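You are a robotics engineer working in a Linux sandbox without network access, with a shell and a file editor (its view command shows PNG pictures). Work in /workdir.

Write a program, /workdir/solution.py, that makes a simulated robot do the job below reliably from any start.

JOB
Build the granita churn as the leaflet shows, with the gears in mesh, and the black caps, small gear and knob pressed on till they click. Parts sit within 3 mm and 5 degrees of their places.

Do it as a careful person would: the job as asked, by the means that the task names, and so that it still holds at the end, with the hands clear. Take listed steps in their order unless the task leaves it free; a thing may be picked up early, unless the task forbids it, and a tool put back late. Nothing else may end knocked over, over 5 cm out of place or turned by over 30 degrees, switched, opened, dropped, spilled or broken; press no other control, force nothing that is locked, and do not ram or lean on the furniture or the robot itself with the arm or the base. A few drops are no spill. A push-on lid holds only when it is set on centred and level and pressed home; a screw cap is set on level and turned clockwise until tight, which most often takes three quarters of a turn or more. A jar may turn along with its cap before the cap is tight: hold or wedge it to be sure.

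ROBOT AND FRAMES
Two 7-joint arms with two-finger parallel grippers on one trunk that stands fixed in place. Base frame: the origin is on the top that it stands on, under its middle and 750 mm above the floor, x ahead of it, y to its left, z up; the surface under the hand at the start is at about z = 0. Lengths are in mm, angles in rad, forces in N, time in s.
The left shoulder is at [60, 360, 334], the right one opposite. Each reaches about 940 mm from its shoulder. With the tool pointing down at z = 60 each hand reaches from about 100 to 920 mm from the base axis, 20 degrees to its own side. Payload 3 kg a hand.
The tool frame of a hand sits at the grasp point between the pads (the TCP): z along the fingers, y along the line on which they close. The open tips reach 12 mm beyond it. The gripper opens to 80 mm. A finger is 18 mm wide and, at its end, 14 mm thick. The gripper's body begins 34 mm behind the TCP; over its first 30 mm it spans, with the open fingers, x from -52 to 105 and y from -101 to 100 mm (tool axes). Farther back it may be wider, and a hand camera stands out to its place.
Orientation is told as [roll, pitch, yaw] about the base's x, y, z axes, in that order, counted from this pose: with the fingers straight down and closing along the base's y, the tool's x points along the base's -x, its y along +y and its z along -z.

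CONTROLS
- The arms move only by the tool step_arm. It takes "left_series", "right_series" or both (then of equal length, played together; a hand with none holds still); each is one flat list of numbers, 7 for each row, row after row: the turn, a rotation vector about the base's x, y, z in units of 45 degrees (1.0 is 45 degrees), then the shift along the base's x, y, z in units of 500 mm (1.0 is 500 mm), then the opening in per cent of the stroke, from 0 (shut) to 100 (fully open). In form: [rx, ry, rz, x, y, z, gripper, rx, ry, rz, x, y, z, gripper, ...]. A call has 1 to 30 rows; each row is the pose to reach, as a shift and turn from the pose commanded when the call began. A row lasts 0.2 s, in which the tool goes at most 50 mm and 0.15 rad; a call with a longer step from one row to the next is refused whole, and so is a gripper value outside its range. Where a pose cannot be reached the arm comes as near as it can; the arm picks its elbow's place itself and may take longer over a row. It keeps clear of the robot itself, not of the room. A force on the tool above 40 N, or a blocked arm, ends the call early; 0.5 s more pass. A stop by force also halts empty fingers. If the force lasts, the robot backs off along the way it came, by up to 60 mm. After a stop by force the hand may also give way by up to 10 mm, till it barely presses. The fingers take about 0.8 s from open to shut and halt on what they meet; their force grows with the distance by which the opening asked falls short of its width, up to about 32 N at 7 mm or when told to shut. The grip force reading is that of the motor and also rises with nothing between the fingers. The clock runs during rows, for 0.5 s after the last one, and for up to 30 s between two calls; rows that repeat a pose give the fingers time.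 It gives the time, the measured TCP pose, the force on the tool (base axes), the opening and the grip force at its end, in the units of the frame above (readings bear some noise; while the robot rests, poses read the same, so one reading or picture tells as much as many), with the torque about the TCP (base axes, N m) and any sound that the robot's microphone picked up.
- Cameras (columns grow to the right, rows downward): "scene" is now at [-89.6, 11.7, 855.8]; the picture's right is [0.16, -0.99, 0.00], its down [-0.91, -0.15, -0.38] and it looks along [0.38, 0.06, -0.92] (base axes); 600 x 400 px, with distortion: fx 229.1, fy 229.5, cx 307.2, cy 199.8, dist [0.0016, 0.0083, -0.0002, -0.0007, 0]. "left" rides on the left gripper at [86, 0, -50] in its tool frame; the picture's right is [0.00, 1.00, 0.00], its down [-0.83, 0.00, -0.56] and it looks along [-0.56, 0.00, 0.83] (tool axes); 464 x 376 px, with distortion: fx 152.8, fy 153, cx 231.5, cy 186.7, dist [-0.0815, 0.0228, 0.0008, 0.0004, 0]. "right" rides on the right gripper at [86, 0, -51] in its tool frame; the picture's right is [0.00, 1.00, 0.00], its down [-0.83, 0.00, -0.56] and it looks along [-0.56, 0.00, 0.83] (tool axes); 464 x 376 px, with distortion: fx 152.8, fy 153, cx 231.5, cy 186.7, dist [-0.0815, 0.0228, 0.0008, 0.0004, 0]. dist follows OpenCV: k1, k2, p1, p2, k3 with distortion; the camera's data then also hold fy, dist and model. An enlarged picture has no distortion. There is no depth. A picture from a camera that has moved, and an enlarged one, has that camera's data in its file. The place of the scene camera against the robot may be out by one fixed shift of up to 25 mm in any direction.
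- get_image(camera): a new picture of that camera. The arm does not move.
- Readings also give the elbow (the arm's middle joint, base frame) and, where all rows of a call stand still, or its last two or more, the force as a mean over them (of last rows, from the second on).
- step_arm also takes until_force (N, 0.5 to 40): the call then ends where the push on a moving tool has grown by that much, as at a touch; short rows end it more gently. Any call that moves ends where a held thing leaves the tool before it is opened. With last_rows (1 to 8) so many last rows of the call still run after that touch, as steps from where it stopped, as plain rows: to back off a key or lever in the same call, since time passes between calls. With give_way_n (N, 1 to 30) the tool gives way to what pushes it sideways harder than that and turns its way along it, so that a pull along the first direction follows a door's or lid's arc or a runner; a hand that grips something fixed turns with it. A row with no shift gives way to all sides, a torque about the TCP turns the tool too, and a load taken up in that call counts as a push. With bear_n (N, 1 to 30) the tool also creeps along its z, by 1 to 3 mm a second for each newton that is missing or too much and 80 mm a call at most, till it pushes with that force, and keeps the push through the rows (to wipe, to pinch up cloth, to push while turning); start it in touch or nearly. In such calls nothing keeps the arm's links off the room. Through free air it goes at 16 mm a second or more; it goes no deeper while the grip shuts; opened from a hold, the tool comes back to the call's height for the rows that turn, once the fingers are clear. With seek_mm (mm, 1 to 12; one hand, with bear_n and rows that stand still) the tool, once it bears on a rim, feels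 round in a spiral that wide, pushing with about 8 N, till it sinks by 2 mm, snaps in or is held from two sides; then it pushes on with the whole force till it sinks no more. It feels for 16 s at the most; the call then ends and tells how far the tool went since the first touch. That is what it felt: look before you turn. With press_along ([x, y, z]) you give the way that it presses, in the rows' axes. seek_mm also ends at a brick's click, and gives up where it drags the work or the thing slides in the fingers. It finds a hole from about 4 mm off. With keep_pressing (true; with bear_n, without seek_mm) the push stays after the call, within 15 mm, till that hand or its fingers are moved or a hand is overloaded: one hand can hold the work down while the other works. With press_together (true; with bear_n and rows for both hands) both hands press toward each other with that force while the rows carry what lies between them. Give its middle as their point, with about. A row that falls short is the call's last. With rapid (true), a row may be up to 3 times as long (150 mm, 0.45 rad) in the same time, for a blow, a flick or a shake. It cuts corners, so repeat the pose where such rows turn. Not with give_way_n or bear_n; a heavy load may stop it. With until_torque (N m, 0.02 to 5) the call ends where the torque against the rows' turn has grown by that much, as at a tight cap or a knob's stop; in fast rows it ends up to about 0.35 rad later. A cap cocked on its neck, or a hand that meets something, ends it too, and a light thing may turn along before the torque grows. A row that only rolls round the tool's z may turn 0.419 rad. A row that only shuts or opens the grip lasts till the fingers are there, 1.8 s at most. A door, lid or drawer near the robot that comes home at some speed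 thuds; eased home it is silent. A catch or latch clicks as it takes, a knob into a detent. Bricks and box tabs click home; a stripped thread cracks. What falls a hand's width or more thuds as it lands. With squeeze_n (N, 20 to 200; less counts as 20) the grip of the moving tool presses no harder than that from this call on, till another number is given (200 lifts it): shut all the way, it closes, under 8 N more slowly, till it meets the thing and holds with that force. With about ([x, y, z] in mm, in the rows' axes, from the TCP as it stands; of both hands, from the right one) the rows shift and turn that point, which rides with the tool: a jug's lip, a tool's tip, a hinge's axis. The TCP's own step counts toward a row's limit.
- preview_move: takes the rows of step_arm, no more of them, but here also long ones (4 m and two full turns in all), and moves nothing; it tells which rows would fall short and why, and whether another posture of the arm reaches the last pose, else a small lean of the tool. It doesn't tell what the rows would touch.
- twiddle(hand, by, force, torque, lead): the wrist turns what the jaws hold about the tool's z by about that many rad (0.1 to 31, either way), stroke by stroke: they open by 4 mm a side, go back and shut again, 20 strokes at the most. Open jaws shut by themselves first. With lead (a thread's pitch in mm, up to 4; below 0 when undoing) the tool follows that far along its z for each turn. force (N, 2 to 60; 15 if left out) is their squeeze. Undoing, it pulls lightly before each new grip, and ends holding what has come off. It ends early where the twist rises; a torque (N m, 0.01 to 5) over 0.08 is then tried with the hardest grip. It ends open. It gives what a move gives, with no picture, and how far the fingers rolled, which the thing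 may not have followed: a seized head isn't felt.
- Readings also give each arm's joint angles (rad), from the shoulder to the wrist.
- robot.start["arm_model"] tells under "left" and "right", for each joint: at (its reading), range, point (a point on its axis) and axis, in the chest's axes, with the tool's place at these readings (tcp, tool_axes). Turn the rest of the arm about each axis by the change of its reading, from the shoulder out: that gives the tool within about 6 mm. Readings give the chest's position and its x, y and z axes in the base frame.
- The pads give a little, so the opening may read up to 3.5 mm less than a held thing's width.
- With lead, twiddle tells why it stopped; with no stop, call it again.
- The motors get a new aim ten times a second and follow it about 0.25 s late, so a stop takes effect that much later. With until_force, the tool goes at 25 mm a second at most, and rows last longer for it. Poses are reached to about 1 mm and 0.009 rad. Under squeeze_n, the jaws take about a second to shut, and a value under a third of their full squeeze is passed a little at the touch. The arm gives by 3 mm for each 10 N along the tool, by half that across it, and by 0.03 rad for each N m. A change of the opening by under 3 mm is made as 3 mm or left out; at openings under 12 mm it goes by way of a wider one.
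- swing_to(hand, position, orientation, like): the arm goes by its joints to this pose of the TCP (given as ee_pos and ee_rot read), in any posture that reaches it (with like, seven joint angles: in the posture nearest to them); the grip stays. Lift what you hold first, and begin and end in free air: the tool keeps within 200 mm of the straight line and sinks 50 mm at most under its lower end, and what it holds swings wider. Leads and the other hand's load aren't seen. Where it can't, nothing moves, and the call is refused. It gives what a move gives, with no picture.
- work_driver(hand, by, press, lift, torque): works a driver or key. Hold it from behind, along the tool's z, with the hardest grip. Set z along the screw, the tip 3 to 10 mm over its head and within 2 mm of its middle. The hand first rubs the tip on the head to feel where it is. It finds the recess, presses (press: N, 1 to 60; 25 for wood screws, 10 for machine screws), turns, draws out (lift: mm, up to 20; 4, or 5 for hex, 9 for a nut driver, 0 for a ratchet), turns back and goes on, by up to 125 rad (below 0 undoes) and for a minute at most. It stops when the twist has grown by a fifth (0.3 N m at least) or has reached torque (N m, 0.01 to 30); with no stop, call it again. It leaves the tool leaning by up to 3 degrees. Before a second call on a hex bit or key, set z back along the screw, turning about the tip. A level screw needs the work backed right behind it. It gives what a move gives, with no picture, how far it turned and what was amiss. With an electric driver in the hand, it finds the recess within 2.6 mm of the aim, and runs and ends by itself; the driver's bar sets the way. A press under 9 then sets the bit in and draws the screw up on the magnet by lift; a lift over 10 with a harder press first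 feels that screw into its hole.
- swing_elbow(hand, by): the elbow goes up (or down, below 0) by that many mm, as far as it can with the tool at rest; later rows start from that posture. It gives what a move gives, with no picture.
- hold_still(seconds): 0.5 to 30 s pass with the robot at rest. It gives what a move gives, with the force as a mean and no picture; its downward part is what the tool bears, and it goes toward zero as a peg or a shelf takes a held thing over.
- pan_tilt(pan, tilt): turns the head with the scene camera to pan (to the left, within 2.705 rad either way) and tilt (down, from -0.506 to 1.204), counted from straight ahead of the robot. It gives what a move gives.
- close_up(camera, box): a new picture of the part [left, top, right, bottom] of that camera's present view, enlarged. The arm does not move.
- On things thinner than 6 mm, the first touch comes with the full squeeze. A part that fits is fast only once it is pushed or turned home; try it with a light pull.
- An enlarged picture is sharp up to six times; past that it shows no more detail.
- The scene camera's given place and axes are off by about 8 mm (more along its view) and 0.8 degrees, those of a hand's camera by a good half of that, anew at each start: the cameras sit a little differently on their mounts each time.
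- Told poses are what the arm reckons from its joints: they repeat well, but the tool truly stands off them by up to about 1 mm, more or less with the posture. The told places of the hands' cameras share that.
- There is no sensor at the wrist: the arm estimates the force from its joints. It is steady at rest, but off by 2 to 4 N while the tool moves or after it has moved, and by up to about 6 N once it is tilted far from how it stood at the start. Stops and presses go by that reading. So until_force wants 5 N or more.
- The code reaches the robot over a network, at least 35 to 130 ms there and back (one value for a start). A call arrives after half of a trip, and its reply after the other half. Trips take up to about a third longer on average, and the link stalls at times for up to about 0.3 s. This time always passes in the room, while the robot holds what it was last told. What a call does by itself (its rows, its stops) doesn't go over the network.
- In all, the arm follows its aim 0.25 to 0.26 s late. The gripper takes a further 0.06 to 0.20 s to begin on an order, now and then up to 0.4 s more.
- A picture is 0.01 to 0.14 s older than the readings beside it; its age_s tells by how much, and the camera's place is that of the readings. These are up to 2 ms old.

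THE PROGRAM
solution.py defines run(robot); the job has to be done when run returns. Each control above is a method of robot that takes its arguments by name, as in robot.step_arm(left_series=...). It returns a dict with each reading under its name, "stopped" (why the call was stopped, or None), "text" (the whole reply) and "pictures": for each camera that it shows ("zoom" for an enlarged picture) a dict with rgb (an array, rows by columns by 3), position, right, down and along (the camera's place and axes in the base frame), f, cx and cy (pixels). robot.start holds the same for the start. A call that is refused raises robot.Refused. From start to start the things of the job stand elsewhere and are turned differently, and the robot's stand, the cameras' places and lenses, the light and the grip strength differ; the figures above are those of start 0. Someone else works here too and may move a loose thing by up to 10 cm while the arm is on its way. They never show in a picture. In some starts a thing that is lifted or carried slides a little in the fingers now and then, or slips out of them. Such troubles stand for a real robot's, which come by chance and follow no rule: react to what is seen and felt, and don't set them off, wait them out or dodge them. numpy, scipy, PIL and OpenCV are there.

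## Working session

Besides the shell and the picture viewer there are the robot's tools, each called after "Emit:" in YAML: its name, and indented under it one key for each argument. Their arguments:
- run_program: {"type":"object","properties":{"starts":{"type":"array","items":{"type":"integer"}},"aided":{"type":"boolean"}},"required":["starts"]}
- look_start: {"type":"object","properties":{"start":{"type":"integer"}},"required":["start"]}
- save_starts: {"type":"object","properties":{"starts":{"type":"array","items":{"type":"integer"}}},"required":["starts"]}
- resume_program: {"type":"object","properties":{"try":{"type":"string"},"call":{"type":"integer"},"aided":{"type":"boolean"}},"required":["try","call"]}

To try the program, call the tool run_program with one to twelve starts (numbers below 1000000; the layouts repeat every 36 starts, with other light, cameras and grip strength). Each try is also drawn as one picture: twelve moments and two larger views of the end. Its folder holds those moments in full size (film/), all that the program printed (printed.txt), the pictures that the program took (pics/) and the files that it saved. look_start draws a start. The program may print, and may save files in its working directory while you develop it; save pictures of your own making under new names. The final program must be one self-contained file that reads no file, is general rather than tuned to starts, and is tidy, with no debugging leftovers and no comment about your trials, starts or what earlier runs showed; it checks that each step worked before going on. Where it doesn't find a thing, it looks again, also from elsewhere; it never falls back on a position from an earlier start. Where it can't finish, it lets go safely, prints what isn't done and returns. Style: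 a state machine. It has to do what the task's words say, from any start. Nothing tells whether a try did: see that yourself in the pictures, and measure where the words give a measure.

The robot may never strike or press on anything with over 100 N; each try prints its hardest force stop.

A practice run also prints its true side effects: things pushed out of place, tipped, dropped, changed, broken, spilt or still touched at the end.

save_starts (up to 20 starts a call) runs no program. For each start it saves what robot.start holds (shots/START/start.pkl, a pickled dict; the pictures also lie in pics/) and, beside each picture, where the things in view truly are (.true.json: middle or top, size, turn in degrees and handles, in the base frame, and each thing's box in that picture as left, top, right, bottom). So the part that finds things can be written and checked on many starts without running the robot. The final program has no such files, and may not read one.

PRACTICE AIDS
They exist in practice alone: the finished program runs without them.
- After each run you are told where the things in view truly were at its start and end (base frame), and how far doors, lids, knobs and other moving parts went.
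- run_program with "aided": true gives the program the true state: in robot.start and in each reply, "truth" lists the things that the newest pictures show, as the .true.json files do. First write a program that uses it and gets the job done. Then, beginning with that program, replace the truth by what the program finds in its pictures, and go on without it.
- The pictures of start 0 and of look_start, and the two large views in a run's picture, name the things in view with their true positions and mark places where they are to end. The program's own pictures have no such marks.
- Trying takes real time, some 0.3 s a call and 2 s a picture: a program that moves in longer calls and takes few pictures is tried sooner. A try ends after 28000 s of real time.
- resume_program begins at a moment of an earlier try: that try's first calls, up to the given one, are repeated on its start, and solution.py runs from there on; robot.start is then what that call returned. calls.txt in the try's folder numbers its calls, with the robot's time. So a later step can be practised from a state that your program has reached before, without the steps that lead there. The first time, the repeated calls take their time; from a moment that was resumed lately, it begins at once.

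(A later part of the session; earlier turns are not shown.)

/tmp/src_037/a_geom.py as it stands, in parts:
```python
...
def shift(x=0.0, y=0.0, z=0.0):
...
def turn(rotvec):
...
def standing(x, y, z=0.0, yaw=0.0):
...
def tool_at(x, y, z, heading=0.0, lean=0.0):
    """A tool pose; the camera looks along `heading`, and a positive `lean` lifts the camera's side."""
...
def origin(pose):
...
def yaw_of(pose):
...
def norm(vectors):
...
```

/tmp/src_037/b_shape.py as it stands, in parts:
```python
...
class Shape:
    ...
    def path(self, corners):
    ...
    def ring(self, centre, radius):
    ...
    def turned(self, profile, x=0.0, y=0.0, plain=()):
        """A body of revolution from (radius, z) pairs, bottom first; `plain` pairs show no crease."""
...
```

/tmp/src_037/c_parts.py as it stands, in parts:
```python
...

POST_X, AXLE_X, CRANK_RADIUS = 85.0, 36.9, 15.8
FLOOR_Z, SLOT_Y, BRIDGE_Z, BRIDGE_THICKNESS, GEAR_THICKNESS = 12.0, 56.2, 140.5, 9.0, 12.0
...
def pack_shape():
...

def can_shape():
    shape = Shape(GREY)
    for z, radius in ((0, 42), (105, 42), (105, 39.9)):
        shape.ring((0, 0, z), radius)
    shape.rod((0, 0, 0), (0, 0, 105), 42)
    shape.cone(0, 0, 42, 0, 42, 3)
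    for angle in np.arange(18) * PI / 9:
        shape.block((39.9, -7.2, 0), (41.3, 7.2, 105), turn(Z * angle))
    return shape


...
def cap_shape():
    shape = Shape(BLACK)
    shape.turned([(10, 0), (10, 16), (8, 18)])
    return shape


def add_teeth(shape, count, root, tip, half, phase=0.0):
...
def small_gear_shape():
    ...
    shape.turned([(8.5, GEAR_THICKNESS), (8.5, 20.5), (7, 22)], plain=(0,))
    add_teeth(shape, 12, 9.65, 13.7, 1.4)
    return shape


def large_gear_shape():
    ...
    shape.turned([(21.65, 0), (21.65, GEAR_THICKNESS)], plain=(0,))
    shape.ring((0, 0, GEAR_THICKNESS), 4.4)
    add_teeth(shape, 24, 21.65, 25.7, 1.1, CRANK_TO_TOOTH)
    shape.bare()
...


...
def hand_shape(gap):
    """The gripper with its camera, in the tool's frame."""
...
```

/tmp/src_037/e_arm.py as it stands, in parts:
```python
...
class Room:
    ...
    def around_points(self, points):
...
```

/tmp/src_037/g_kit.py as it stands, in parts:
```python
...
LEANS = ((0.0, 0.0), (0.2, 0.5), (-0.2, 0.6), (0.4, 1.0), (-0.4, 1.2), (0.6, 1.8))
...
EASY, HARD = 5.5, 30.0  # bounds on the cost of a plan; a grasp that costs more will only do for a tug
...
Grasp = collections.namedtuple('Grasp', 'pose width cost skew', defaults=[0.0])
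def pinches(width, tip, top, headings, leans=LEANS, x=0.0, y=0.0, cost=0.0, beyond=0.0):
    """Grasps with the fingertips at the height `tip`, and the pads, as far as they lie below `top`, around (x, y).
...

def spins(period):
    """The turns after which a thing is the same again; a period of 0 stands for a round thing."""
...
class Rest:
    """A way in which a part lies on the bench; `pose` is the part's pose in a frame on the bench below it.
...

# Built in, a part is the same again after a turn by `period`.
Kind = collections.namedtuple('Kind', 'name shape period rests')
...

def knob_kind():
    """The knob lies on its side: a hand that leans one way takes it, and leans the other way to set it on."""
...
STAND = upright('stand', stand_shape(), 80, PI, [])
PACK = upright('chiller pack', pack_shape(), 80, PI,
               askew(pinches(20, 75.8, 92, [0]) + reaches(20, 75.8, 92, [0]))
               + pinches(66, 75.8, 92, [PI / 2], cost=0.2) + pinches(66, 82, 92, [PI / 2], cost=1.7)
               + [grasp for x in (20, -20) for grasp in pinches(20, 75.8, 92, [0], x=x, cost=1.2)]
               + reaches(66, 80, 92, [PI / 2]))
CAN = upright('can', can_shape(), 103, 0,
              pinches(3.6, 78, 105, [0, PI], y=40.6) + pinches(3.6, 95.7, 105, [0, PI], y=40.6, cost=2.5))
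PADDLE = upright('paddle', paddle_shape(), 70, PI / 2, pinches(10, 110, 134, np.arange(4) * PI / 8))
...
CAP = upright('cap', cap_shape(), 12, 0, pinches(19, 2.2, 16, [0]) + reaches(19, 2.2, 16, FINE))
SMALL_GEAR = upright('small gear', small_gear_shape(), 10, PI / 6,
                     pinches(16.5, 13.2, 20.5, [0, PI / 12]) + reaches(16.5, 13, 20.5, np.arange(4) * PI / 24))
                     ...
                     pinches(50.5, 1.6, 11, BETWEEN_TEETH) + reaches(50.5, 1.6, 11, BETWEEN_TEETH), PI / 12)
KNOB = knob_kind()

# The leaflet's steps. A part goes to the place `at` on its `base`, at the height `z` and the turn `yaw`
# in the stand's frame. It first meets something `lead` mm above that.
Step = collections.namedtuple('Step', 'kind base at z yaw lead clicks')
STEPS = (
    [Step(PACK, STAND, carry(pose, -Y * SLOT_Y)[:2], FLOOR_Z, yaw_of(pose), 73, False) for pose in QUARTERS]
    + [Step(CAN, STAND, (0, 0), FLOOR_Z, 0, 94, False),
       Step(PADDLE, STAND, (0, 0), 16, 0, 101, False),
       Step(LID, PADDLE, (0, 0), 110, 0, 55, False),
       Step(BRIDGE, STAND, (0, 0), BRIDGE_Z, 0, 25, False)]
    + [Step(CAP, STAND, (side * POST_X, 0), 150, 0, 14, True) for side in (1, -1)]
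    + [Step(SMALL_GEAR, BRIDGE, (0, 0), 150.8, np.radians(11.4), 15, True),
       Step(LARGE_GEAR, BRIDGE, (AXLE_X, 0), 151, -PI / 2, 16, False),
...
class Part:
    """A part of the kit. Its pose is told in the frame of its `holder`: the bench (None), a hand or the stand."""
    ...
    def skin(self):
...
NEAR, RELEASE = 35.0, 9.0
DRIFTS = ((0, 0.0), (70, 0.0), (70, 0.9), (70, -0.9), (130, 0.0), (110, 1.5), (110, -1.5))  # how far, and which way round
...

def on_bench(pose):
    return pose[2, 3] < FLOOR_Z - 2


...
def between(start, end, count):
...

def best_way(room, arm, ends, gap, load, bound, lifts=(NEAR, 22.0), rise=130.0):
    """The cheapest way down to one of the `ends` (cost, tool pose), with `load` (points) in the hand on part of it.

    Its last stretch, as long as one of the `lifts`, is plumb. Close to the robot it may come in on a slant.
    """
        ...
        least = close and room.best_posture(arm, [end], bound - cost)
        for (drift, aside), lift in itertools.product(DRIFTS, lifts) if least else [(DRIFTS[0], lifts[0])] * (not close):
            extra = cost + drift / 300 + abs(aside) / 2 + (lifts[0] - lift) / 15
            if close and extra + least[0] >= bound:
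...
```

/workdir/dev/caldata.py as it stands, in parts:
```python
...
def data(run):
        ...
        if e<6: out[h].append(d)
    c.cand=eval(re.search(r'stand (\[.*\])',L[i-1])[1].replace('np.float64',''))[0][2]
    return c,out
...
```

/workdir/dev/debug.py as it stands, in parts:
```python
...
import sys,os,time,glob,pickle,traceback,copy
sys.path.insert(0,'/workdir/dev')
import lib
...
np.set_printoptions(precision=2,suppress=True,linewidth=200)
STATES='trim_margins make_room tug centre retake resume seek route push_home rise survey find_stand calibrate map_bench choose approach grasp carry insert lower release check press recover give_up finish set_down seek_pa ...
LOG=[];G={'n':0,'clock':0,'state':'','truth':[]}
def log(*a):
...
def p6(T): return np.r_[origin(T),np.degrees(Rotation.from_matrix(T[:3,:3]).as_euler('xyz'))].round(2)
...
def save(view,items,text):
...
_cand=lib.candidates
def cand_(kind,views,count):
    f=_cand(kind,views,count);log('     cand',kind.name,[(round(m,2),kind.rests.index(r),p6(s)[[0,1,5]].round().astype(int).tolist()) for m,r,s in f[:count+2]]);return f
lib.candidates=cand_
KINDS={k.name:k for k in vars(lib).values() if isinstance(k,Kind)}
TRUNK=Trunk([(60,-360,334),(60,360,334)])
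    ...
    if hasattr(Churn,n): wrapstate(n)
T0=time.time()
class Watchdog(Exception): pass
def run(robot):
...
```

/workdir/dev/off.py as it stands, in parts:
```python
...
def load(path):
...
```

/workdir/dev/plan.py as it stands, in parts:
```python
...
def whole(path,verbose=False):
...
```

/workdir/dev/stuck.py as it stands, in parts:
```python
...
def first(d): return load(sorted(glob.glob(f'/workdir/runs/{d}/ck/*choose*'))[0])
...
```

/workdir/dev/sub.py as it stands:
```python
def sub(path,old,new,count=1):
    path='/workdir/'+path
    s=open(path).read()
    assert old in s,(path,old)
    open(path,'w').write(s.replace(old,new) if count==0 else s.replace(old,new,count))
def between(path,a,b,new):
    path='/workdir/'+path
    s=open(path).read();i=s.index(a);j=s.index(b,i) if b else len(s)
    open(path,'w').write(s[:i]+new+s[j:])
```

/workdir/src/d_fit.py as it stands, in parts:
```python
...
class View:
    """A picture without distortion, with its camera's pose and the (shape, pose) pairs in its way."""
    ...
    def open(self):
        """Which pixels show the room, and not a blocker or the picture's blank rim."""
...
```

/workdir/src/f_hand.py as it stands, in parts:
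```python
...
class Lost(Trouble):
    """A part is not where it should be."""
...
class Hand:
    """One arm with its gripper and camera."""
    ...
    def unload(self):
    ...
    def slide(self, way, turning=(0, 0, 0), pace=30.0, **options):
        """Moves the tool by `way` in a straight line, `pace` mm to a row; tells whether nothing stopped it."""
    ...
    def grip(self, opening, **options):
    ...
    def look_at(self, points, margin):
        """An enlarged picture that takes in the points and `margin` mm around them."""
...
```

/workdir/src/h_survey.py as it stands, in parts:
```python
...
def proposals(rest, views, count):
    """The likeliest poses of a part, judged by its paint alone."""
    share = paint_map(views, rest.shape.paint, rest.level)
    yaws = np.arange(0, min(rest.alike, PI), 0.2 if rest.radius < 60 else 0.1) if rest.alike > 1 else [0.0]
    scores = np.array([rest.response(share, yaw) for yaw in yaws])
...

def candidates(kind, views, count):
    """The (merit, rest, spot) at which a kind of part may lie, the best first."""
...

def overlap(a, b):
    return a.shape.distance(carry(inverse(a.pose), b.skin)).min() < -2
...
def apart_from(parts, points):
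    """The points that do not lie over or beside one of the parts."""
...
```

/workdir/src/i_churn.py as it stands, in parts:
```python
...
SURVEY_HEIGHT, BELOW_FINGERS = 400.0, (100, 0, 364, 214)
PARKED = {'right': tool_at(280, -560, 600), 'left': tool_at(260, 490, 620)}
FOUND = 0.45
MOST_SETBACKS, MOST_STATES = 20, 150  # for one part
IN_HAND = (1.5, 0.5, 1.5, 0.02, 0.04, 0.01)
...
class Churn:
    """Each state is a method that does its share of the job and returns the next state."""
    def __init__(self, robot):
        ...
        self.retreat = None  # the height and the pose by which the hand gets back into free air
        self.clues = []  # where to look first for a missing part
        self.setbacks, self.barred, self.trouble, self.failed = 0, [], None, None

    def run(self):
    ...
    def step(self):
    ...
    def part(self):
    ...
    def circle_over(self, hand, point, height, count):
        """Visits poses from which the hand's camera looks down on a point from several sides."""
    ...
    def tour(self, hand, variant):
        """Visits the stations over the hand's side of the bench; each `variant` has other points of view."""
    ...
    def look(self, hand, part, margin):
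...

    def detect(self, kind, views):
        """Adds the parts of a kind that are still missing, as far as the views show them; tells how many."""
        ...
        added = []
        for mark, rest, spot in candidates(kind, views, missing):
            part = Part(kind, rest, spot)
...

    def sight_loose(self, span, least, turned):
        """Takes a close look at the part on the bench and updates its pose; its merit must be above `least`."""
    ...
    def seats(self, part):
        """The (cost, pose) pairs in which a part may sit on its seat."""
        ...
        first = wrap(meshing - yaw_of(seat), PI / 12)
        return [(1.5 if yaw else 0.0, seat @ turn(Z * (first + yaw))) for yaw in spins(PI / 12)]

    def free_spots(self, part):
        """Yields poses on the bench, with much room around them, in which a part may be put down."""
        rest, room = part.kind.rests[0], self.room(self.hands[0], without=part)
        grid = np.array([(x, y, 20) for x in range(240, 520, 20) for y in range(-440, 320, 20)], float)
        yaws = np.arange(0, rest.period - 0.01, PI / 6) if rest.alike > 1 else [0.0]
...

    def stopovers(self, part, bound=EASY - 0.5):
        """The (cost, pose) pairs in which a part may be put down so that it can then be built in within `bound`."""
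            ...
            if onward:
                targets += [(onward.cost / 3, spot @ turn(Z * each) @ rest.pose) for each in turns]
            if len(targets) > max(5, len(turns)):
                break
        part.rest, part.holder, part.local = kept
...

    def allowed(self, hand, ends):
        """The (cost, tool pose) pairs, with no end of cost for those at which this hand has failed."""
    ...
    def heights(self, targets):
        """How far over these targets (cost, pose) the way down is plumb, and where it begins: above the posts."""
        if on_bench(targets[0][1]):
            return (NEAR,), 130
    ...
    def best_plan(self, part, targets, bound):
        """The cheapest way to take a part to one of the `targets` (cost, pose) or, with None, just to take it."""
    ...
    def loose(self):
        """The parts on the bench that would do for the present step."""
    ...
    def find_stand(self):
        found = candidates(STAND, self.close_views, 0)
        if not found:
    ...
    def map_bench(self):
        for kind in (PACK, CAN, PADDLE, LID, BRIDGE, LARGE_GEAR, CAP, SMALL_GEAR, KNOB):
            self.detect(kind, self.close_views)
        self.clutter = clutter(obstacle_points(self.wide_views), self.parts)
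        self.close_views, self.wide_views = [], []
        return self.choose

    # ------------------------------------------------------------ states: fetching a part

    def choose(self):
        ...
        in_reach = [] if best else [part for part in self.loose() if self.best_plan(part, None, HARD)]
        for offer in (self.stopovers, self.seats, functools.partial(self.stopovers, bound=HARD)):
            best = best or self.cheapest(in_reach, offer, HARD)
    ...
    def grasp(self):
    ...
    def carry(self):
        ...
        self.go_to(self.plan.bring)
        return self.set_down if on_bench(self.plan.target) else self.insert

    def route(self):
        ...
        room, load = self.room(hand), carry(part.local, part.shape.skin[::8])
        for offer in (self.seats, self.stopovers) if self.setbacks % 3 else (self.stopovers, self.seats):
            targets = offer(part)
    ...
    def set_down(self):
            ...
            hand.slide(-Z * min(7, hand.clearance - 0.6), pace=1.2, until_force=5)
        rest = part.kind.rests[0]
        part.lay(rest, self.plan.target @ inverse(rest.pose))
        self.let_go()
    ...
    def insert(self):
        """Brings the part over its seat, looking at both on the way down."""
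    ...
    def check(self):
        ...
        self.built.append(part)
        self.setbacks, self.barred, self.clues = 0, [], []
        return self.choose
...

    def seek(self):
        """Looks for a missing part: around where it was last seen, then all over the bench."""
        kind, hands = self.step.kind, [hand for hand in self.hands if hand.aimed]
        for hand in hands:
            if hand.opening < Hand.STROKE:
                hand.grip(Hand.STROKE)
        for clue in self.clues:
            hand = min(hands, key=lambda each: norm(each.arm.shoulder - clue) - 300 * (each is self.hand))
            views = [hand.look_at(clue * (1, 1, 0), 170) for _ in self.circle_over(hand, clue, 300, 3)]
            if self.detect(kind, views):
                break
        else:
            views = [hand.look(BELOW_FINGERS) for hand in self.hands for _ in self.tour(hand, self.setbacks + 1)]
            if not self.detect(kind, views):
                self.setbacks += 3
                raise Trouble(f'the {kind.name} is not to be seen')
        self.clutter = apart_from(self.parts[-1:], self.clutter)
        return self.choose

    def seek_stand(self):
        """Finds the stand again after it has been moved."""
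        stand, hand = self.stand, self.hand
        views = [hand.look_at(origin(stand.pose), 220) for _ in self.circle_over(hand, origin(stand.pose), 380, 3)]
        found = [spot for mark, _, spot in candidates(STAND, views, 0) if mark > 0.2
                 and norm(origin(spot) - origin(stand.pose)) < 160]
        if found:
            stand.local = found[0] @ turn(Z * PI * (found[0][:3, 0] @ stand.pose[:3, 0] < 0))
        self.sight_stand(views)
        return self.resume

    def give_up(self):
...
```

View /tmp/a.png

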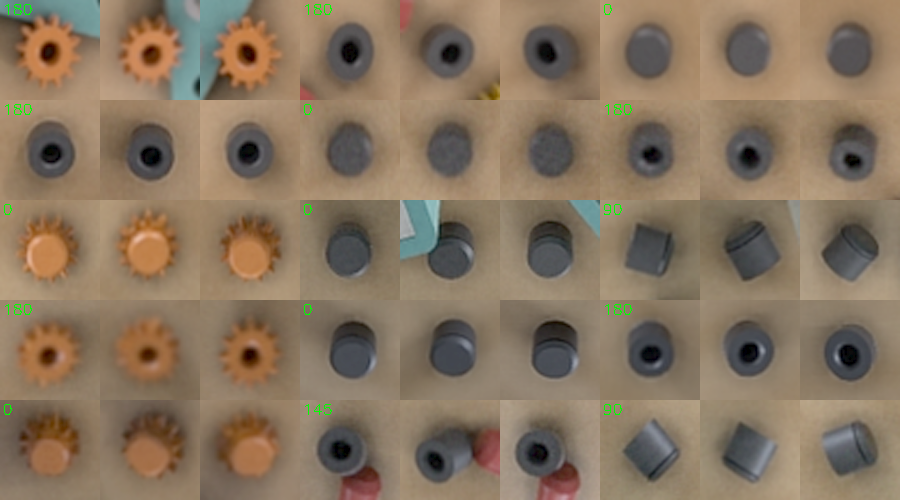

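```bash
cd /workdir && cp -r src /tmp/src_before_drop && python3 - <<'E'
import sys;sys.path.insert(0,'/workdir/dev')
from sub import *
C,G,H,I='src/c_parts.py','src/g_kit.py','src/h_survey.py','src/i_churn.py'
sub(C,'''def can_shape():''','''def striped_pack_shape():
    """The stripes are not quite in the middle, which tells a fallen pack's top from its foot."""
    shape = pack_shape()
    for y, z, half in itertools.product((10.1, -10.1), (23.7, 37.8, 52, 66.1), (2.1, -2.1)):
        shape.rod((-24, y, z + half), (24, y, z + half))
    return shape


def can_shape():''')
sub(C,'''    shape.turned([(10, 0), (10, 16), (8, 18)])
''','''    shape.turned([(10, 0), (10, 16), (8, 18)])
    shape.ring((0, 0, 0), BORE)
''')
sub(C,'''    add_teeth(shape, 12, 9.65, 13.7, 1.4)
''','''    shape.ring((0, 0, 0), BORE)
    add_teeth(shape, 12, 9.65, 13.7, 1.4)
''')
sub(C,"shape.ring((0, 0, GEAR_THICKNESS), 4.4)","shape.ring((0, 0, GEAR_THICKNESS), BORE)")
sub(C,"POST_X, AXLE_X, CRANK_RADIUS = 85.0, 36.9, 15.8","POST_X, AXLE_X, CRANK_RADIUS, BORE = 85.0, 36.9, 15.8, 4.4")
sub(G,'''def spins(period):''','''def slants(width, x, z, y=0.0, cost=0.0):
    """Grasps at a point by a hand that leans toward +x; leaning the other way, it turns that side of the part up."""
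    leans = ((0, PI / 4, 0.0), (0, 0.62, 0.3), (0, 0.95, 0.3), (PI, -PI / 4, 0.3), (PI, -0.62, 0.5))
    return [Grasp(tool_at(x, y, z, heading, lean), width, cost + extra) for heading, lean, extra in leans]


def lifts(width, tip, top, x=0.0, headings=(0, PI)):
    """Grasps that only serve to bring a fallen part to a better place."""
    return pinches(width, tip, top, headings, LEANS[:5], x, cost=EASY)


def spins(period):''')
between(G,"# Built in, a part is the same","def knob_kind",'''# Built in, a part is the same again after a turn by `period`. It is laid out in the first of its `rests`;
# after a fall it may be in another one.
Kind = collections.namedtuple('Kind', 'name shape period rests')


def upright(name, shape, level, period, grasps, alike=None):
    return Kind(name, shape, period, [Rest(shape, level, period, grasps, alike)])


def add_side(kind, height, grasps, spin=0.0, alike=PI, shape=None):
    """Lets a part lie with its axis at `height` and its top toward +x."""
    pose = shift(-kind.shape.skin[:, 2].max() / 2, 0, height) @ turn(Y * PI / 2) @ turn(Z * spin)
    kind.rests.append(Rest(shape or kind.shape, 1.5 * height, 2 * PI, grasps, alike, pose))


def add_upside_down(kind, grasps, spin=0.0):
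    top = kind.shape.skin[:, 2].max()
    kind.rests.append(Rest(kind.shape, top, kind.period, grasps, pose=shift(z=top) @ turn(Y * PI) @ turn(Z * spin)))


''')
sub(G,'''KNOB = knob_kind()
''','''KNOB = knob_kind()

add_side(PACK, 10.05, slants(66, 43.6, 16.4) + slants(66, 30, 16.4, cost=0.5) + slants(66, 30, 20, cost=1.5)
         + lifts(66, 1.6, 17) + lifts(66, 1.6, 17, 30) + lifts(66, 1.6, 17, -30), PI / 2, shape=striped_pack_shape())
add_side(PACK, 33.05, slants(20, 43.6, 48) + slants(20, 32, 54, cost=0.5) + lifts(20, 46, 63), shape=striped_pack_shape())
add_side(CAN, 42, slants(4.5, 47, 45, 40.3) + slants(4.5, 47, 45, -40.3))
add_side(PADDLE, 27.4, slants(10, 48, 29) + lifts(10, 15, 33, 20), PI / 4, 2 * PI)
add_side(CAP, 10, slants(19, 8, 16.4) + slants(19, 11, 20, cost=1.0) + lifts(19, 1.6, 18)
         + lifts(18, 1.6, 17, headings=(PI / 2, -PI / 2)), alike=PI / 2)
add_upside_down(CAP, slants(19, 10, 20) + lifts(19, 2.2, 16, headings=[0]))
add_side(SMALL_GEAR, 13.3, slants(16.5, 16.5, 16.4) + lifts(26.4, 1.6, 20, -5), PI / 12)
add_upside_down(SMALL_GEAR, slants(26.4, 6.7, 20) + lifts(26.4, 9, 22, headings=[0]), PI / 12)
''')
sub(G,'''def on_bench(pose):
    return pose[2, 3] < FLOOR_Z - 2
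''','''def on_bench(kind, pose):
    return carry(pose, kind.shape.skin)[:, 2].min() < FLOOR_Z / 2
''')
sub(G,"def best_way(room, arm, ends, gap, load, bound, lifts=(NEAR, 22.0), rise=130.0):","def best_way(room, arm, ends, gap, load, bound, plumbs=(NEAR, 22.0), rise=130.0):")
sub(G,"as long as one of the `lifts`, is plumb","as long as one of the `plumbs`, is plumb")
sub(G,"itertools.product(DRIFTS, lifts) if least else [(DRIFTS[0], lifts[0])] * (not close)","itertools.product(DRIFTS, plumbs) if least else [(DRIFTS[0], plumbs[0])] * (not close)")
sub(G,"(lifts[0] - lift) / 15","(plumbs[0] - lift) / 15")
sub(H,"np.arange(0, min(rest.alike, PI), 0.2","np.arange(0, rest.alike, 0.2")
between(H,"def candidates(","def overlap",'''def candidates(rests, views, count):
    """The (merit, rest, spot) at which a part may lie in one of the `rests`, the best first."""
    found = [(mark, rest, spot) for rest in rests
             for spot, mark in (settle(rest, guess, views) for guess in proposals(rest, views, count + 4))]
    return sorted(found, key=lambda each: -each[0])


def identify(kind, views, near):
    """The (merit, rest, spot) that best explains close views of a part which lies `near` a point."""
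    found = [(0.0, None, None)]
    for rest in kind.rests:
        turns = np.arange(0, rest.alike, 0.4) if rest.alike > 1 and rest.radius < 25 else [0.0]
        for guess in proposals(rest, views, 2):
            if norm(origin(guess) - near) < 10 + rest.radius:
                found += [(mark, rest, spot) for spot, mark in (settle(rest, guess @ turn(Z * yaw), views) for yaw in turns)]
    return max(found, key=lambda each: each[0])


''')
sub(I,"candidates(kind, views, missing)","candidates(kind.rests[:1], views, missing)")
sub(I,"candidates(STAND, self.close_views, 0)","candidates(STAND.rests, self.close_views, 0)")
sub(I,"candidates(STAND, views, 0)","candidates(STAND.rests, views, 0)")
E
cat > dev/droptest.py <<'E'
from off import *
cand=debug._cand
for f in sorted(glob.glob('/workdir/runs/042*/drops.pkl')):
    for name,was,t,vs in pickle.load(open(f,'rb')):
        k=KINDS[name]
        if len(k.rests)<2 or not t or (sys.argv[1:] and sys.argv[1] not in name): continue
        views=[View(p,pose,[(hand_shape(80),tool)],wood) for p,pose,tool,wood in vs]
        t0=time.time();F=cand(k.rests,views,0);c=np.array(t['centre'][:2])
        near=[(round(m,2),k.rests.index(r)) for m,r,s in F if norm(origin(s)[:2]-c)<12][:3]
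        far=[(round(m,2),k.rests.index(r)) for m,r,s in F if norm(origin(s)[:2]-c)>45][:2]
        m,r,s=identify(k,views,np.r_[c,0])
        print(f[18:26].strip('/d'),name,'z',t['centre'][2],'tilt',t['tilt'],'near',near,'far',far,'id',round(m,2),r and (k.rests.index(r),round(norm(origin(s)[:2]-c)),round(np.degrees(yaw_of(s))),t['yaw']),round(time.time()-t0,1))
E
python3 - <<'E'
import sys;sys.path.insert(0,'/workdir/dev')
from sub import *
between('dev/debug.py','def cand_(','lib.candidates=','''def cand_(rests,views,count):
    kind=next(k for k in KINDS.values() if rests[0] is k.rests[0])
    f=_cand(rests,views,count);log('     cand',kind.name,[(round(float(m),2),kind.rests.index(r),p6(s)[[0,1,5]].round().astype(int).tolist()) for m,r,s in f[:count+2+2*(len(rests)>1)]]);return f
''')
E
cd dev && python3 droptest.py | sed 's/np.float64//g; s/[(),]//g' | sort -k2,3 -k5,6
```

```text
start36 can z 53.0 tilt 0 near [0.83 0] far [0.34 1 0.3 1] id 0.83 0 2 0 128.0 1.4
start37 can z 53.0 tilt 0 near [0.93 0 0.24 1] far [0.28 1 0.26 1] id 0.93 0 1 0 -107.0 1.4
start38 can z 53.0 tilt 0 near [0.89 0] far [0.41 1 0.29 0] id 0.89 0 0 0 100.0 1.3
start53 can z 54.0 tilt 74 near [0.36 1 0.33 0] far [0.39 1 0.29 0] id 0.36 1 2 -44 25.0 1.3
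start54 can z 42.0 tilt 90 near [0.93 1] far [0.32 1 0.19 0] id 0.93 1 0 -84 -174.0 1.4
start133 cap z 9.0 tilt 0 near [0.82 0 0.64 2 0.62 1] far [0.91 2 0.69 0] id 0.82 0 1 0 165.0 0.9
start37 cap z 9.0 tilt 0 near [0.8 0 0.75 2 0.69 1] far [0.86 0 0.68 2] id 0.8 0 0 0 69.0 0.9
start38 cap z 9.0 tilt 0 near [0.83 0 0.63 2 0.6 1] far [0.87 0 0.7 1] id 0.83 0 0 0 105.0 1.0
start53 cap z 9.0 tilt 0 near [0.81 0 0.69 1 0.62 2] far [0.83 0 0.69 2] id 0.81 0 2 0 142.0 0.9
start54 cap z 12.0 tilt 145 near [0.5 1 0.47 0 0.47 2] far [0.83 0 0.67 2] id 0.54 1 2 -9 -91.0 0.9
start133 cap z 9.0 tilt 180 near [0.91 2 0.72 0 0.69 1] far [0.78 0 0.61 2] id 0.91 2 2 0 -96.0 1.0
start36 cap z 9.0 tilt 180 near [0.96 2 0.72 0 0.7 1] far [0.49 0 0.45 1] id 0.96 2 1 0 23.0 0.9
start37 cap z 9.0 tilt 180 near [0.89 2 0.69 0 0.69 1] far [0.76 0 0.76 1] id 0.89 2 1 0 28.0 0.9
start53 cap z 9.0 tilt 180 near [0.94 2 0.73 0 0.68 1] far [0.85 0 0.66 2] id 0.94 2 1 0 24.0 0.9
start38 cap z 10.0 tilt 90 near [0.93 1 0.72 0 0.65 2] far [0.83 0 0.67 2] id 0.93 1 1 42 -47.0 1.0
start54 cap z 10.0 tilt 90 near [0.75 1 0.57 2 0.46 0] far [0.58 2 0.56 1] id 0.46 0 2 0 -108.0 0.8
start36 chiller pack z 10.0 tilt 90 near [0.63 1 0.3 2] far [0.5 0 0.27 2] id 0.63 1 4 -8 -97.0 2.8
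start37 chiller pack z 10.0 tilt 90 near [0.89 1 0.27 2] far [0.18 2 0.18 0] id 0.89 1 1 52 142.0 2.7
start37 chiller pack z 10.0 tilt 90 near [0.9 1] far [0.46 1 0.4 2] id 0.9 1 1 119 30.0 2.1
start38 chiller pack z 10.0 tilt 90 near [0.8 1] far [0.88 1 0.39 2] id 0.8 1 4 4 -86.0 2.2
start38 chiller pack z 10.0 tilt 90 near [0.93 1 0.39 2] far [0.84 0 0.47 2] id 0.93 1 1 80 169.0 2.4
start54 chiller pack z 10.0 tilt 90 near [0.88 1] far [0.89 1 0.38 0] id 0.88 1 1 98 -172.0 2.5
start54 chiller pack z 10.0 tilt 90 near [0.91 1] far [0.91 0 0.82 1] id 0.91 1 1 15 104.0 2.3
start54 chiller pack z 10.0 tilt 90 near [0.91 1] far [0.92 0 0.85 0] id 0.91 1 0 161 -109.0 2.4
start38 chiller pack z 12.0 tilt 88 near [0.81 1] far [0.92 1 0.47 2] id 0.81 1 4 130 -141.0 2.4
start53 chiller pack z 26.0 tilt 80 near [0.37 1] far [0.19 1 0.06 0] id 0.47 2 23 119 27.0 2.8
start36 chiller pack z 33.0 tilt 90 near [0.85 2 0.34 0 0.23 1] far [0.7 0 0.56 2] id 0.85 2 3 -41 138.0 2.7
start37 chiller pack z 33.0 tilt 90 near [0.79 2] far [0.88 1 0.85 1] id 0.79 2 0 -162 18.0 2.1
start53 chiller pack z 33.0 tilt 90 near [0.96 2 0.76 0 0.22 1] far [0.68 0 0.47 2] id 0.96 2 1 124 104.0 2.5
start36 chiller pack z 47.0 tilt 0 near [0.89 0] far [0.88 0 0.81 0] id 0.89 0 1 96 -83.0 2.2
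start38 chiller pack z 47.0 tilt 0 near [0.92 0] far [0.86 1 0.42 2] id 0.92 0 1 0 -179.0 2.0
start53 chiller pack z 47.0 tilt 0 near [0.71 0] far [0.89 0 0.57 2] id 0.71 0 1 126 -55.0 2.5
start38 paddle z 75.0 tilt 0 near [0.93 0] far [0.4 1 0.36 1] id 0.93 0 0 32 -149.0 1.4
start36 paddle z 27.0 tilt 90 near [0.87 1] far [0.64 1 0.25 0] id 0.87 1 1 -113 -22.0 1.6
start37 paddle z 27.0 tilt 90 near [0.89 1] far [0.63 1 0.2 0] id 0.89 1 1 140 -130.0 1.5
start54 paddle z 27.0 tilt 90 near [0.8 1] far [0.55 1 0.41 0] id 0.8 1 1 47 -43.0 1.7
start133 small gear z 11.0 tilt 180 near [0.83 2 0.64 1 0.47 0] far [] id 0.83 2 1 0 -13.0 2.7
start38 small gear z 11.0 tilt 0 near [0.74 0 0.61 2 0.49 1] far [] id 0.74 0 1 0 -142.0 1.5
start53 small gear z 11.0 tilt 180 near [0.74 2 0.61 1 0.54 0] far [0.38 1 0.38 2] id 0.74 2 2 0 114.0 2.0
start54 small gear z 11.0 tilt 0 near [0.77 0 0.6 2 0.58 1] far [] id 0.77 0 0 0 -13.0 2.6
```

```bash
cd /workdir && python3 - <<'E'
import sys;sys.path.insert(0,'/workdir/dev')
from sub import *
I='src/i_churn.py'
sub(I,"FOUND = 0.45\n","LIKELY, FOUND, SURE = 0.3, 0.45, 0.58  # merits\n")
sub(I,"""        self.clues = []  # where to look first for a missing part
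""","""        self.clues = []  # where to look first for a missing part
        self.leads, self.decoys = [], []  # where something like it was seen, and where that proved to be something else
""")
between(I,"    def detect(self","    def sight_loose",'''    def views_over(self, points, margin, height):
        """Pictures of some points from several sides, by the nearer hand if it can get there."""
        middle, hands = np.atleast_2d(points).mean(0), [hand for hand in self.hands if hand.aimed]
        for hand in sorted(hands, key=lambda each: norm(each.arm.shoulder - middle) - 300 * (self.plan and each is self.hand or 0)):
            if hand.opening < Hand.STROKE:
                hand.grip(Hand.STROKE)
            if views := [hand.look_at(points, margin) for _ in self.circle_over(hand, middle, height, 3)]:
                return views
        return []

    def is_new(self, part):
        return not any(overlap(each, part) for each in self.parts)

''')
between(I,"    def free_spots(self","        grid = np.array(",'''    def free_spots(self, part, rest):
        """Yields spots on the bench, with much room around them, on which a part may be put down in a rest."""
        room = self.room(self.hands[0], without=part)
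''')
between(I,"    def stopovers(self","    def allowed(",'''    def stopovers(self, part, bound=EASY - 0.5, rest=None):
        """The (cost, pose) pairs in which a part may be put down so that it can then be built in within `bound`.

        In any `rest` but the first it is enough that a hand can then take the part.
        """
        rest, kept, targets = rest or part.kind.rests[0], (part.rest, part.holder, part.local), []
        turns = spins(rest.period if rest.alike > 1 else 0)
        for spot in list(itertools.islice(self.free_spots(part, rest), 40 if rest.alike > 1 else 4)):
            part.lay(rest, spot)
            onward = self.best_plan(part, self.seats(part) if rest is part.kind.rests[0] else None, bound)
            if onward:
                targets += [(onward.cost / 3, spot @ turn(Z * each) @ rest.pose)
                            for each in (turns if rest.period < 2 * PI else [0.0])]
            if len(targets) > max(5, len(turns)) or len(targets) > 11:
                break
        part.rest, part.holder, part.local = kept
        return targets

    def turnovers(self, part):
        """The (cost, pose) pairs in which a fallen part may be put down: on its side if that can be, else as it lies."""
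        rests = [rest for rest in part.kind.rests[1:] if part.rest is not part.kind.rests[0]]
        return [(cost + 8 * index, pose) for index, rest in enumerate(rests) if index == 0 or rest is part.rest
                for cost, pose in self.stopovers(part, rest=rest)]

''')
sub(I,"if on_bench(targets[0][1]):","if on_bench(self.step.kind, targets[0][1]):")
sub(I,"if on_bench(self.plan.target) else","if on_bench(self.part.kind, self.plan.target) else")
sub(I,'''        for kind in (PACK, CAN, PADDLE, LID, BRIDGE, LARGE_GEAR, CAP, SMALL_GEAR, KNOB):
            self.detect(kind, self.close_views)
''','''        for kind in (PACK, CAN, PADDLE, LID, BRIDGE, LARGE_GEAR, CAP, SMALL_GEAR, KNOB):
            missing = sum(step.kind is kind for step in STEPS)
            for mark, rest, spot in candidates(kind.rests[:1], self.close_views, missing):
                if missing and mark > FOUND and self.is_new(part := Part(kind, rest, spot)):
                    self.parts.append(part)
                    missing -= 1
''')
sub(I,"functools.partial(self.stopovers, bound=HARD)):","functools.partial(self.stopovers, bound=HARD), self.turnovers):")
sub(I,"for offer in (self.seats, self.stopovers) if self.setbacks % 3 else (self.stopovers, self.seats):","""offers = [self.seats, self.stopovers] if self.setbacks % 3 else [self.stopovers, self.seats]
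        for offer in offers + [self.turnovers]:""")
sub(I,"        rest = part.kind.rests[0]\n        part.lay(rest, self.plan","        rest = min(part.kind.rests, key=lambda each: norm(each.pose[2, :3] - self.plan.target[2, :3]))\n        part.lay(rest, self.plan")
sub(I,"self.setbacks, self.barred, self.clues = 0, [], []","self.setbacks, self.barred, self.clues, self.leads, self.decoys = 0, [], [], [], []")
between(I,"    def seek(self)","    def seek_stand",'''    def seek(self):
        """Looks for a missing part: around where it was last seen, then all over the bench."""
        kind = self.step.kind
        if self.clues:
            views = self.views_over(self.clues.pop(0) * (1, 1, 0), 170, 300)
        else:
            self.setbacks, self.decoys = self.setbacks + 3, self.decoys[-6:]
            views = [hand.look(BELOW_FINGERS) for hand in self.hands for _ in self.tour(hand, self.setbacks)]
        leads = [Part(kind, rest, spot) for mark, rest, spot in candidates(kind.rests, views, 3) if mark > LIKELY]
        self.leads = [lead for lead in leads if self.is_new(lead)]
        return self.inspect

    def inspect(self):
        """Takes a close look at the likeliest lead, to tell whether it is the part and which way up it lies."""
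        kind = self.step.kind
        leads = [lead for lead in self.leads if all(norm(origin(lead.spot) - decoy) > 20 for decoy in self.decoys)]
        if not leads:
            return self.seek
        near, skin = origin(leads[0].spot), leads[0].skin
        mark, rest, spot = identify(kind, self.views_over(skin[::10], 25, skin[:, 2].max() + 130), near)
        if mark < SURE or not self.is_new(part := Part(kind, rest, spot)):
            self.decoys.append(near)
            self.setbacks += 1
            self.leads = leads[1:] if len(self.decoys) % 2 else []
            return self.inspect
        self.parts.append(part)
        self.clutter = apart_from([part], self.clutter)
        return self.choose

''')
sub(I,'''        stand, hand = self.stand, self.hand
        views = [hand.look_at(origin(stand.pose), 220) for _ in self.circle_over(hand, origin(stand.pose), 380, 3)]
''','''        stand = self.stand
        views = self.views_over(origin(stand.pose), 220, 380)
''')
sub('dev/debug.py',"STATES='trim","STATES='inspect trim")
sub('dev/debug.py',"KINDS={k.name","""_id=lib.identify
def id_(kind,views,near):
    m,r,s=_id(kind,views,near);log('     identify',kind.name,len(views),round(m,2),r and (kind.rests.index(r),p6(s)))
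    if r:
        for v in views: save(v,[(r.shape,s)],f"{G['clock']:.0f} id {m:.2f}")
    return m,r,s
lib.identify=id_
KINDS={k.name""")
sub('dev/debug.py',"T0=time.time()\n","""_carry=Churn.carry
def carry_(self):
    drops=G.setdefault('drops',[] if G.get('offline') else open('/workdir/dev/drops.txt').read().strip().split(','))
    if self.part.kind.name in drops and self.hand.pose[2,3]<self.retreat[0]-3:
        drops.remove(self.part.kind.name);hand=self.hand;dice=np.random.default_rng(int(abs(hand.pose[0,3])*1000))
        hand.slide(Z*dice.uniform(45,100),turning=np.r_[dice.normal(size=2)*.09,0]);log('FORCED DROP',self.part.kind.name)
        hand.unload();hand.opening=min(80,self.plan.grasp.width+12);hand.slide(np.r_[dice.normal(size=2)*12,30],pace=15)
        raise Lost('forced drop')
    return _carry(self)
carry_.__name__='carry';Churn.carry=carry_
T0=time.time()
""")
E
echo "chiller pack,chiller pack,can,paddle,cap,cap,small gear" > dev/drops.txt; cat dev/plan.py | head -40; grep -n "self.plan and each is self.hand" src/i_churn.py
```

```text
"""Offline: plan the whole job from a survey checkpoint."""
from off import *
def whole(path,verbose=False):
    c=load(path);c.trunk=TRUNK;out=[];t0=time.process_time();q={h.name:c.parks[h.name] for h in c.hands};n=0
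    while len(c.built)<13 and n<24:
        n+=1;t=time.process_time()
        try: r=c.choose()
        except Trouble as e: out.append(f'FAIL {e}');break
        if r==c.make_room:
            try:
                if c.make_room()==c.trim_margins: c.trim_margins()
            except Trouble as e:
                out.append(f'TRIM {c.step.kind.name} {time.process_time()-t:.0f}s')
                if c.setbacks>=12: break
                continue
            pl=c.plan;way=origin(pl.bring.poses[2])-origin(pl.fetch.poses[2]);th=c.part.holder or c.part;th.local=shift(*way)@th.spot@turn(Z*pl.grasp.skew*(th is c.part))@th.rest.pose
            out.append(f'TUG {th.kind.name} {way.round()[:2]} by {c.part.kind.name} {c.hand.name[0]} g{pl.grasp.cost:.1f} c{pl.cost:.1f} {time.process_time()-t:.0f}s');continue
        if r!=c.approach: out.append('MISSING '+c.step.kind.name);break
        pl=c.plan;h=pl.hand;part=pl.part;room=c.room(h);flag=''
        if not next(room.routes(h.arm,q[h.name],pl.fetch.posture,np.zeros((0,4))),None): flag+=' NOROUTE1'
        hold=inverse(pl.bring.poses[2])@pl.target;load_=as_balls(thinned(carry(hold,part.shape.skin),20),12.)
        if not next(c.room(h,without=part).routes(h.arm,pl.fetch.posture,pl.bring.posture,load_),None): flag+=' NOROUTE2'
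        if flag: c.barred.append((h.name,(pl.fetch if '1' in flag else pl.bring).poses[-1]))
        else:
            q={k:c.parks[k] for k in q};q[h.name]=pl.bring.posture
            if on_bench(pl.target): rest=part.kind.rests[0];part.lay(rest,pl.target@inverse(rest.pose))
            else: part.attach(c.stand,pl.target);c.built.append(part);c.barred=[]
        t=time.process_time()-t;lean=np.degrees(np.arccos(-pl.fetch.poses[2][2,2].clip(-1,1)));lean2=np.degrees(np.arccos(-pl.bring.poses[2][2,2].clip(-1,1)))
        if verbose or flag or on_bench(pl.target) or pl.cost>4 or part.kind is KNOB or t>10:
            out.append(f"{part.kind.name[:9]}{'>bench' if on_bench(pl.target) else ''} {h.name[0]} c{pl.cost:.1f} g{pl.grasp.cost:.1f} w{pl.grasp.width:.0f}{f' skew{pl.grasp.skew}' if pl.grasp.skew else ''} l{lean:.0f}/{lean2:.0f} {t:.0f}s{flag}")
    return c,out,time.process_time()-t0
if __name__=='__main__':
    for d in sys.argv[1:]:
        f=sorted(glob.glob(f'/workdir/runs/{d}/ck/*choose*')) or glob.glob(f'/workdir/dev/hard/{d[1:]}.pkl');d=d.lstrip('@')
        if not f: print(d,'no checkpoint');continue
        c,out,t=whole(f[0])
        if len(c.built)<13:
            c.failed=None
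            with open(f'/workdir/dev/hard/{d}.pkl','wb') as o: P(o).dump((0,0,'choose',c))
        print(d,f'{t:.0f}s',' | '.join(out),flush=True)
157:        for hand in sorted(hands, key=lambda each: norm(each.arm.shoulder - middle) - 300 * (self.plan and each is self.hand or 0)):
```

```bash
cd /workdir && python3 - <<'E'
import sys;sys.path.insert(0,'/workdir/dev')
from sub import *
I='src/i_churn.py'
sub(I,'''                targets += [(onward.cost / 3, spot @ turn(Z * each) @ rest.pose)
                            for each in (turns if rest.period < 2 * PI else [0.0])]
            if len(targets) > max(5, len(turns)) or len(targets) > 11:
''','''                targets += [(onward.cost / 3, spot @ turn(Z * each) @ rest.pose) for each in turns]
            if len(targets) > max(5, len(turns)):
''')
sub(I,'''        for hand in sorted(hands, key=lambda each: norm(each.arm.shoulder - middle) - 300 * (self.plan and each is self.hand or 0)):
''','''        busy = self.plan and self.hand
        for hand in sorted(hands, key=lambda each: norm(each.arm.shoulder - middle) - 300 * (each is busy)):
''')
sub(I,"return [(1.5 if yaw else 0.0, seat","return [(EASY if yaw else 0.0, seat")
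P='dev/plan.py'
sub(P,"if on_bench(pl.target): rest=part.kind.rests[0];","if on_bench(part.kind,pl.target): rest=min(part.kind.rests,key=lambda e:norm(e.pose[2,:3]-pl.target[2,:3]));")
sub(P,"on_bench(pl.target)","on_bench(part.kind,pl.target)",0)
sub(P,"def whole(path,verbose=False):\n    c=load(path);","def whole(path,verbose=False,fell=None):\n    c=load(path);c.leads,c.decoys=[],[];")
sub(P,"while len(c.built)<13 and n<24:\n        n+=1;t=time.process_time()\n","while len(c.built)<13 and n<24+20*bool(fell):\n        n+=1;t=time.process_time()\n        if fell: fell(c,out)\n")
sub(P,"'>bench' if on_bench(part.kind,pl.target) else ''}","'>b'+str(part.kind.rests.index(part.rest)) if on_bench(part.kind,pl.target) else ''}")
sub(P,"if verbose or flag or","if verbose or flag or part.rest is not part.kind.rests[0] or")
E
cat > dev/planfall.py <<'E'
from plan import *
seed=int(sys.argv[1]);dice=np.random.default_rng(seed)
for d in sys.argv[2:]:
    done=set()
    def fell(c,out):
        k=c.step.kind
        if len(k.rests)<2 or len(c.built) in done or len(c.loose())!=1: return
        done.add(len(c.built));p=c.loose()[0];at=origin(p.pose);i=dice.integers(1,len(k.rests));room=c.room(c.hands[0],without=p)
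        for _ in range(300):
            a=dice.uniform(0,2*PI);p.lay(k.rests[i],standing(*(at[:2]+dice.uniform(30,100)*np.array([np.cos(a),np.sin(a)])),0,a+dice.normal()*.5))
            if room.around_points(p.skin).min()>1: break
        out.append(f'\n   FELL {k.name} r{i} {p6(p.spot)[[0,1,5]].round().astype(int)}')
    c,out,t=whole(sorted(glob.glob(f'/workdir/runs/{d}/ck/*choose*'))[0],fell=fell)
    print(d,f'{t:.0f}s',' | '.join(out).replace('chiller p','p'),flush=True)
E
cd dev; (timeout 560 python3 planfall.py 0 039_start72 039_start73 039_start74 > /tmp/o1 2>&1 & timeout 560 python3 planfall.py 1 036_start40 036_start48 036_start49 > /tmp/o2 2>&1; wait); cat /tmp/o1 /tmp/o2 | cut -c1-260
```

```text
039_start72 77s 
   FELL pack r2 [150 220 100] | p>b2 r c15.8 g6.7 w20 l23/23 8s | p>b0 r c3.9 g0.0 w20 l45/45 5s | p l c4.1 g1.2 w66 l23/23 2s | 
   FELL can r1 [ 445  184 -133] | TUG stand [-21. -36.] by pack l g0.0 c3.9 5s | can>b0 l c5.5 g0.3 w4 l36/54 2s | can r c4.4 g2.5 w4 l0/0 2s | 
   FELL paddle r1 [ 534 -175   -9] | TRIM paddle 18s | TRIM paddle 17s | TRIM paddle 17s
039_start73 264s 
   FELL pack r2 [158 131 -37] | p>b0 r c3.7 g0.8 w20 l36/54 3s | 
   FELL can r1 [ 366  196 -169] | can>b0 r c4.7 g0.0 w4 l45/45 6s | can r c4.1 g2.5 w4 l0/0 3s | 
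   FELL paddle r1 [ 415 -285  -93] | paddle r c4.4 g0.3 w10 l54/36 2s | bridge>b0 l c8.7 g6.8 w8 l34/34 5s | 
   FELL cap r2 [ 394 -365  -14] | cap>b2 l c8.9 g0.3 w19 l36/36 7s | cap>b2 l c8.7 g0.3 w19 l36/36 7s | cap>b2 l c8.6 g0.3 w19 l36/36 7s | cap>b2 l c8.7 g0.3 w19 l36/36 7s | cap>b2 l c8.6 g0.3 w19 l36/36 8s | cap>b2 l c8.7 g0.3 w19 l36/36 7s | cap>b2 l c8.6 g0
039_start74 63s p r c4.1 g0.7 w66 l11/11 2s | 
   FELL pack r1 [636 190  55] | p>b1 r c9.5 g5.5 w66 l0/0 5s | p>b0 r c6.5 g0.0 w66 l45/45 5s | 
   FELL can r1 [342 138 108] | TRIM can 17s | TRIM can 16s | TRIM can 16s
036_start40 6s 
   FELL pack r1 [ 25 217  97] | TRIM pack 1s | TRIM pack 1s | TRIM pack 1s
036_start48 3s 
   FELL pack r2 [217 248 156] | TRIM pack 0s | TRIM pack 0s | TRIM pack 0s
036_start49 170s 
   FELL pack r2 [ 282   51 -171] | p>b0 l c6.0 g0.0 w20 l45/45 3s | 
   FELL can r1 [442 105 110] | can>b0 r c3.8 g0.3 w4 l36/54 2s | can r c4.1 g2.5 w4 l0/0 3s | 
   FELL paddle r1 [ 412 -355  138] | paddle>b0 l c8.4 g6.1 w10 l11/79 3s | bridge>b0 l c7.8 g5.6 w8 l11/11 6s | 
   FELL cap r2 [ 316 -283  -53] | cap>b2 r c13.8 g0.3 w19 l54/54 5s | cap>b2 r c8.6 g0.3 w19 l36/36 5s | cap>b2 r c8.6 g0.3 w19 l36/36 5s | cap>b2 r c8.6 g0.3 w19 l36/36 5s | cap>b2 r c8.6 g0.3 w19 l36/36 5s | cap>b2 r c8.6 g0.3 w19 l36/36 5s | cap>b2 r c8.6 g
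```

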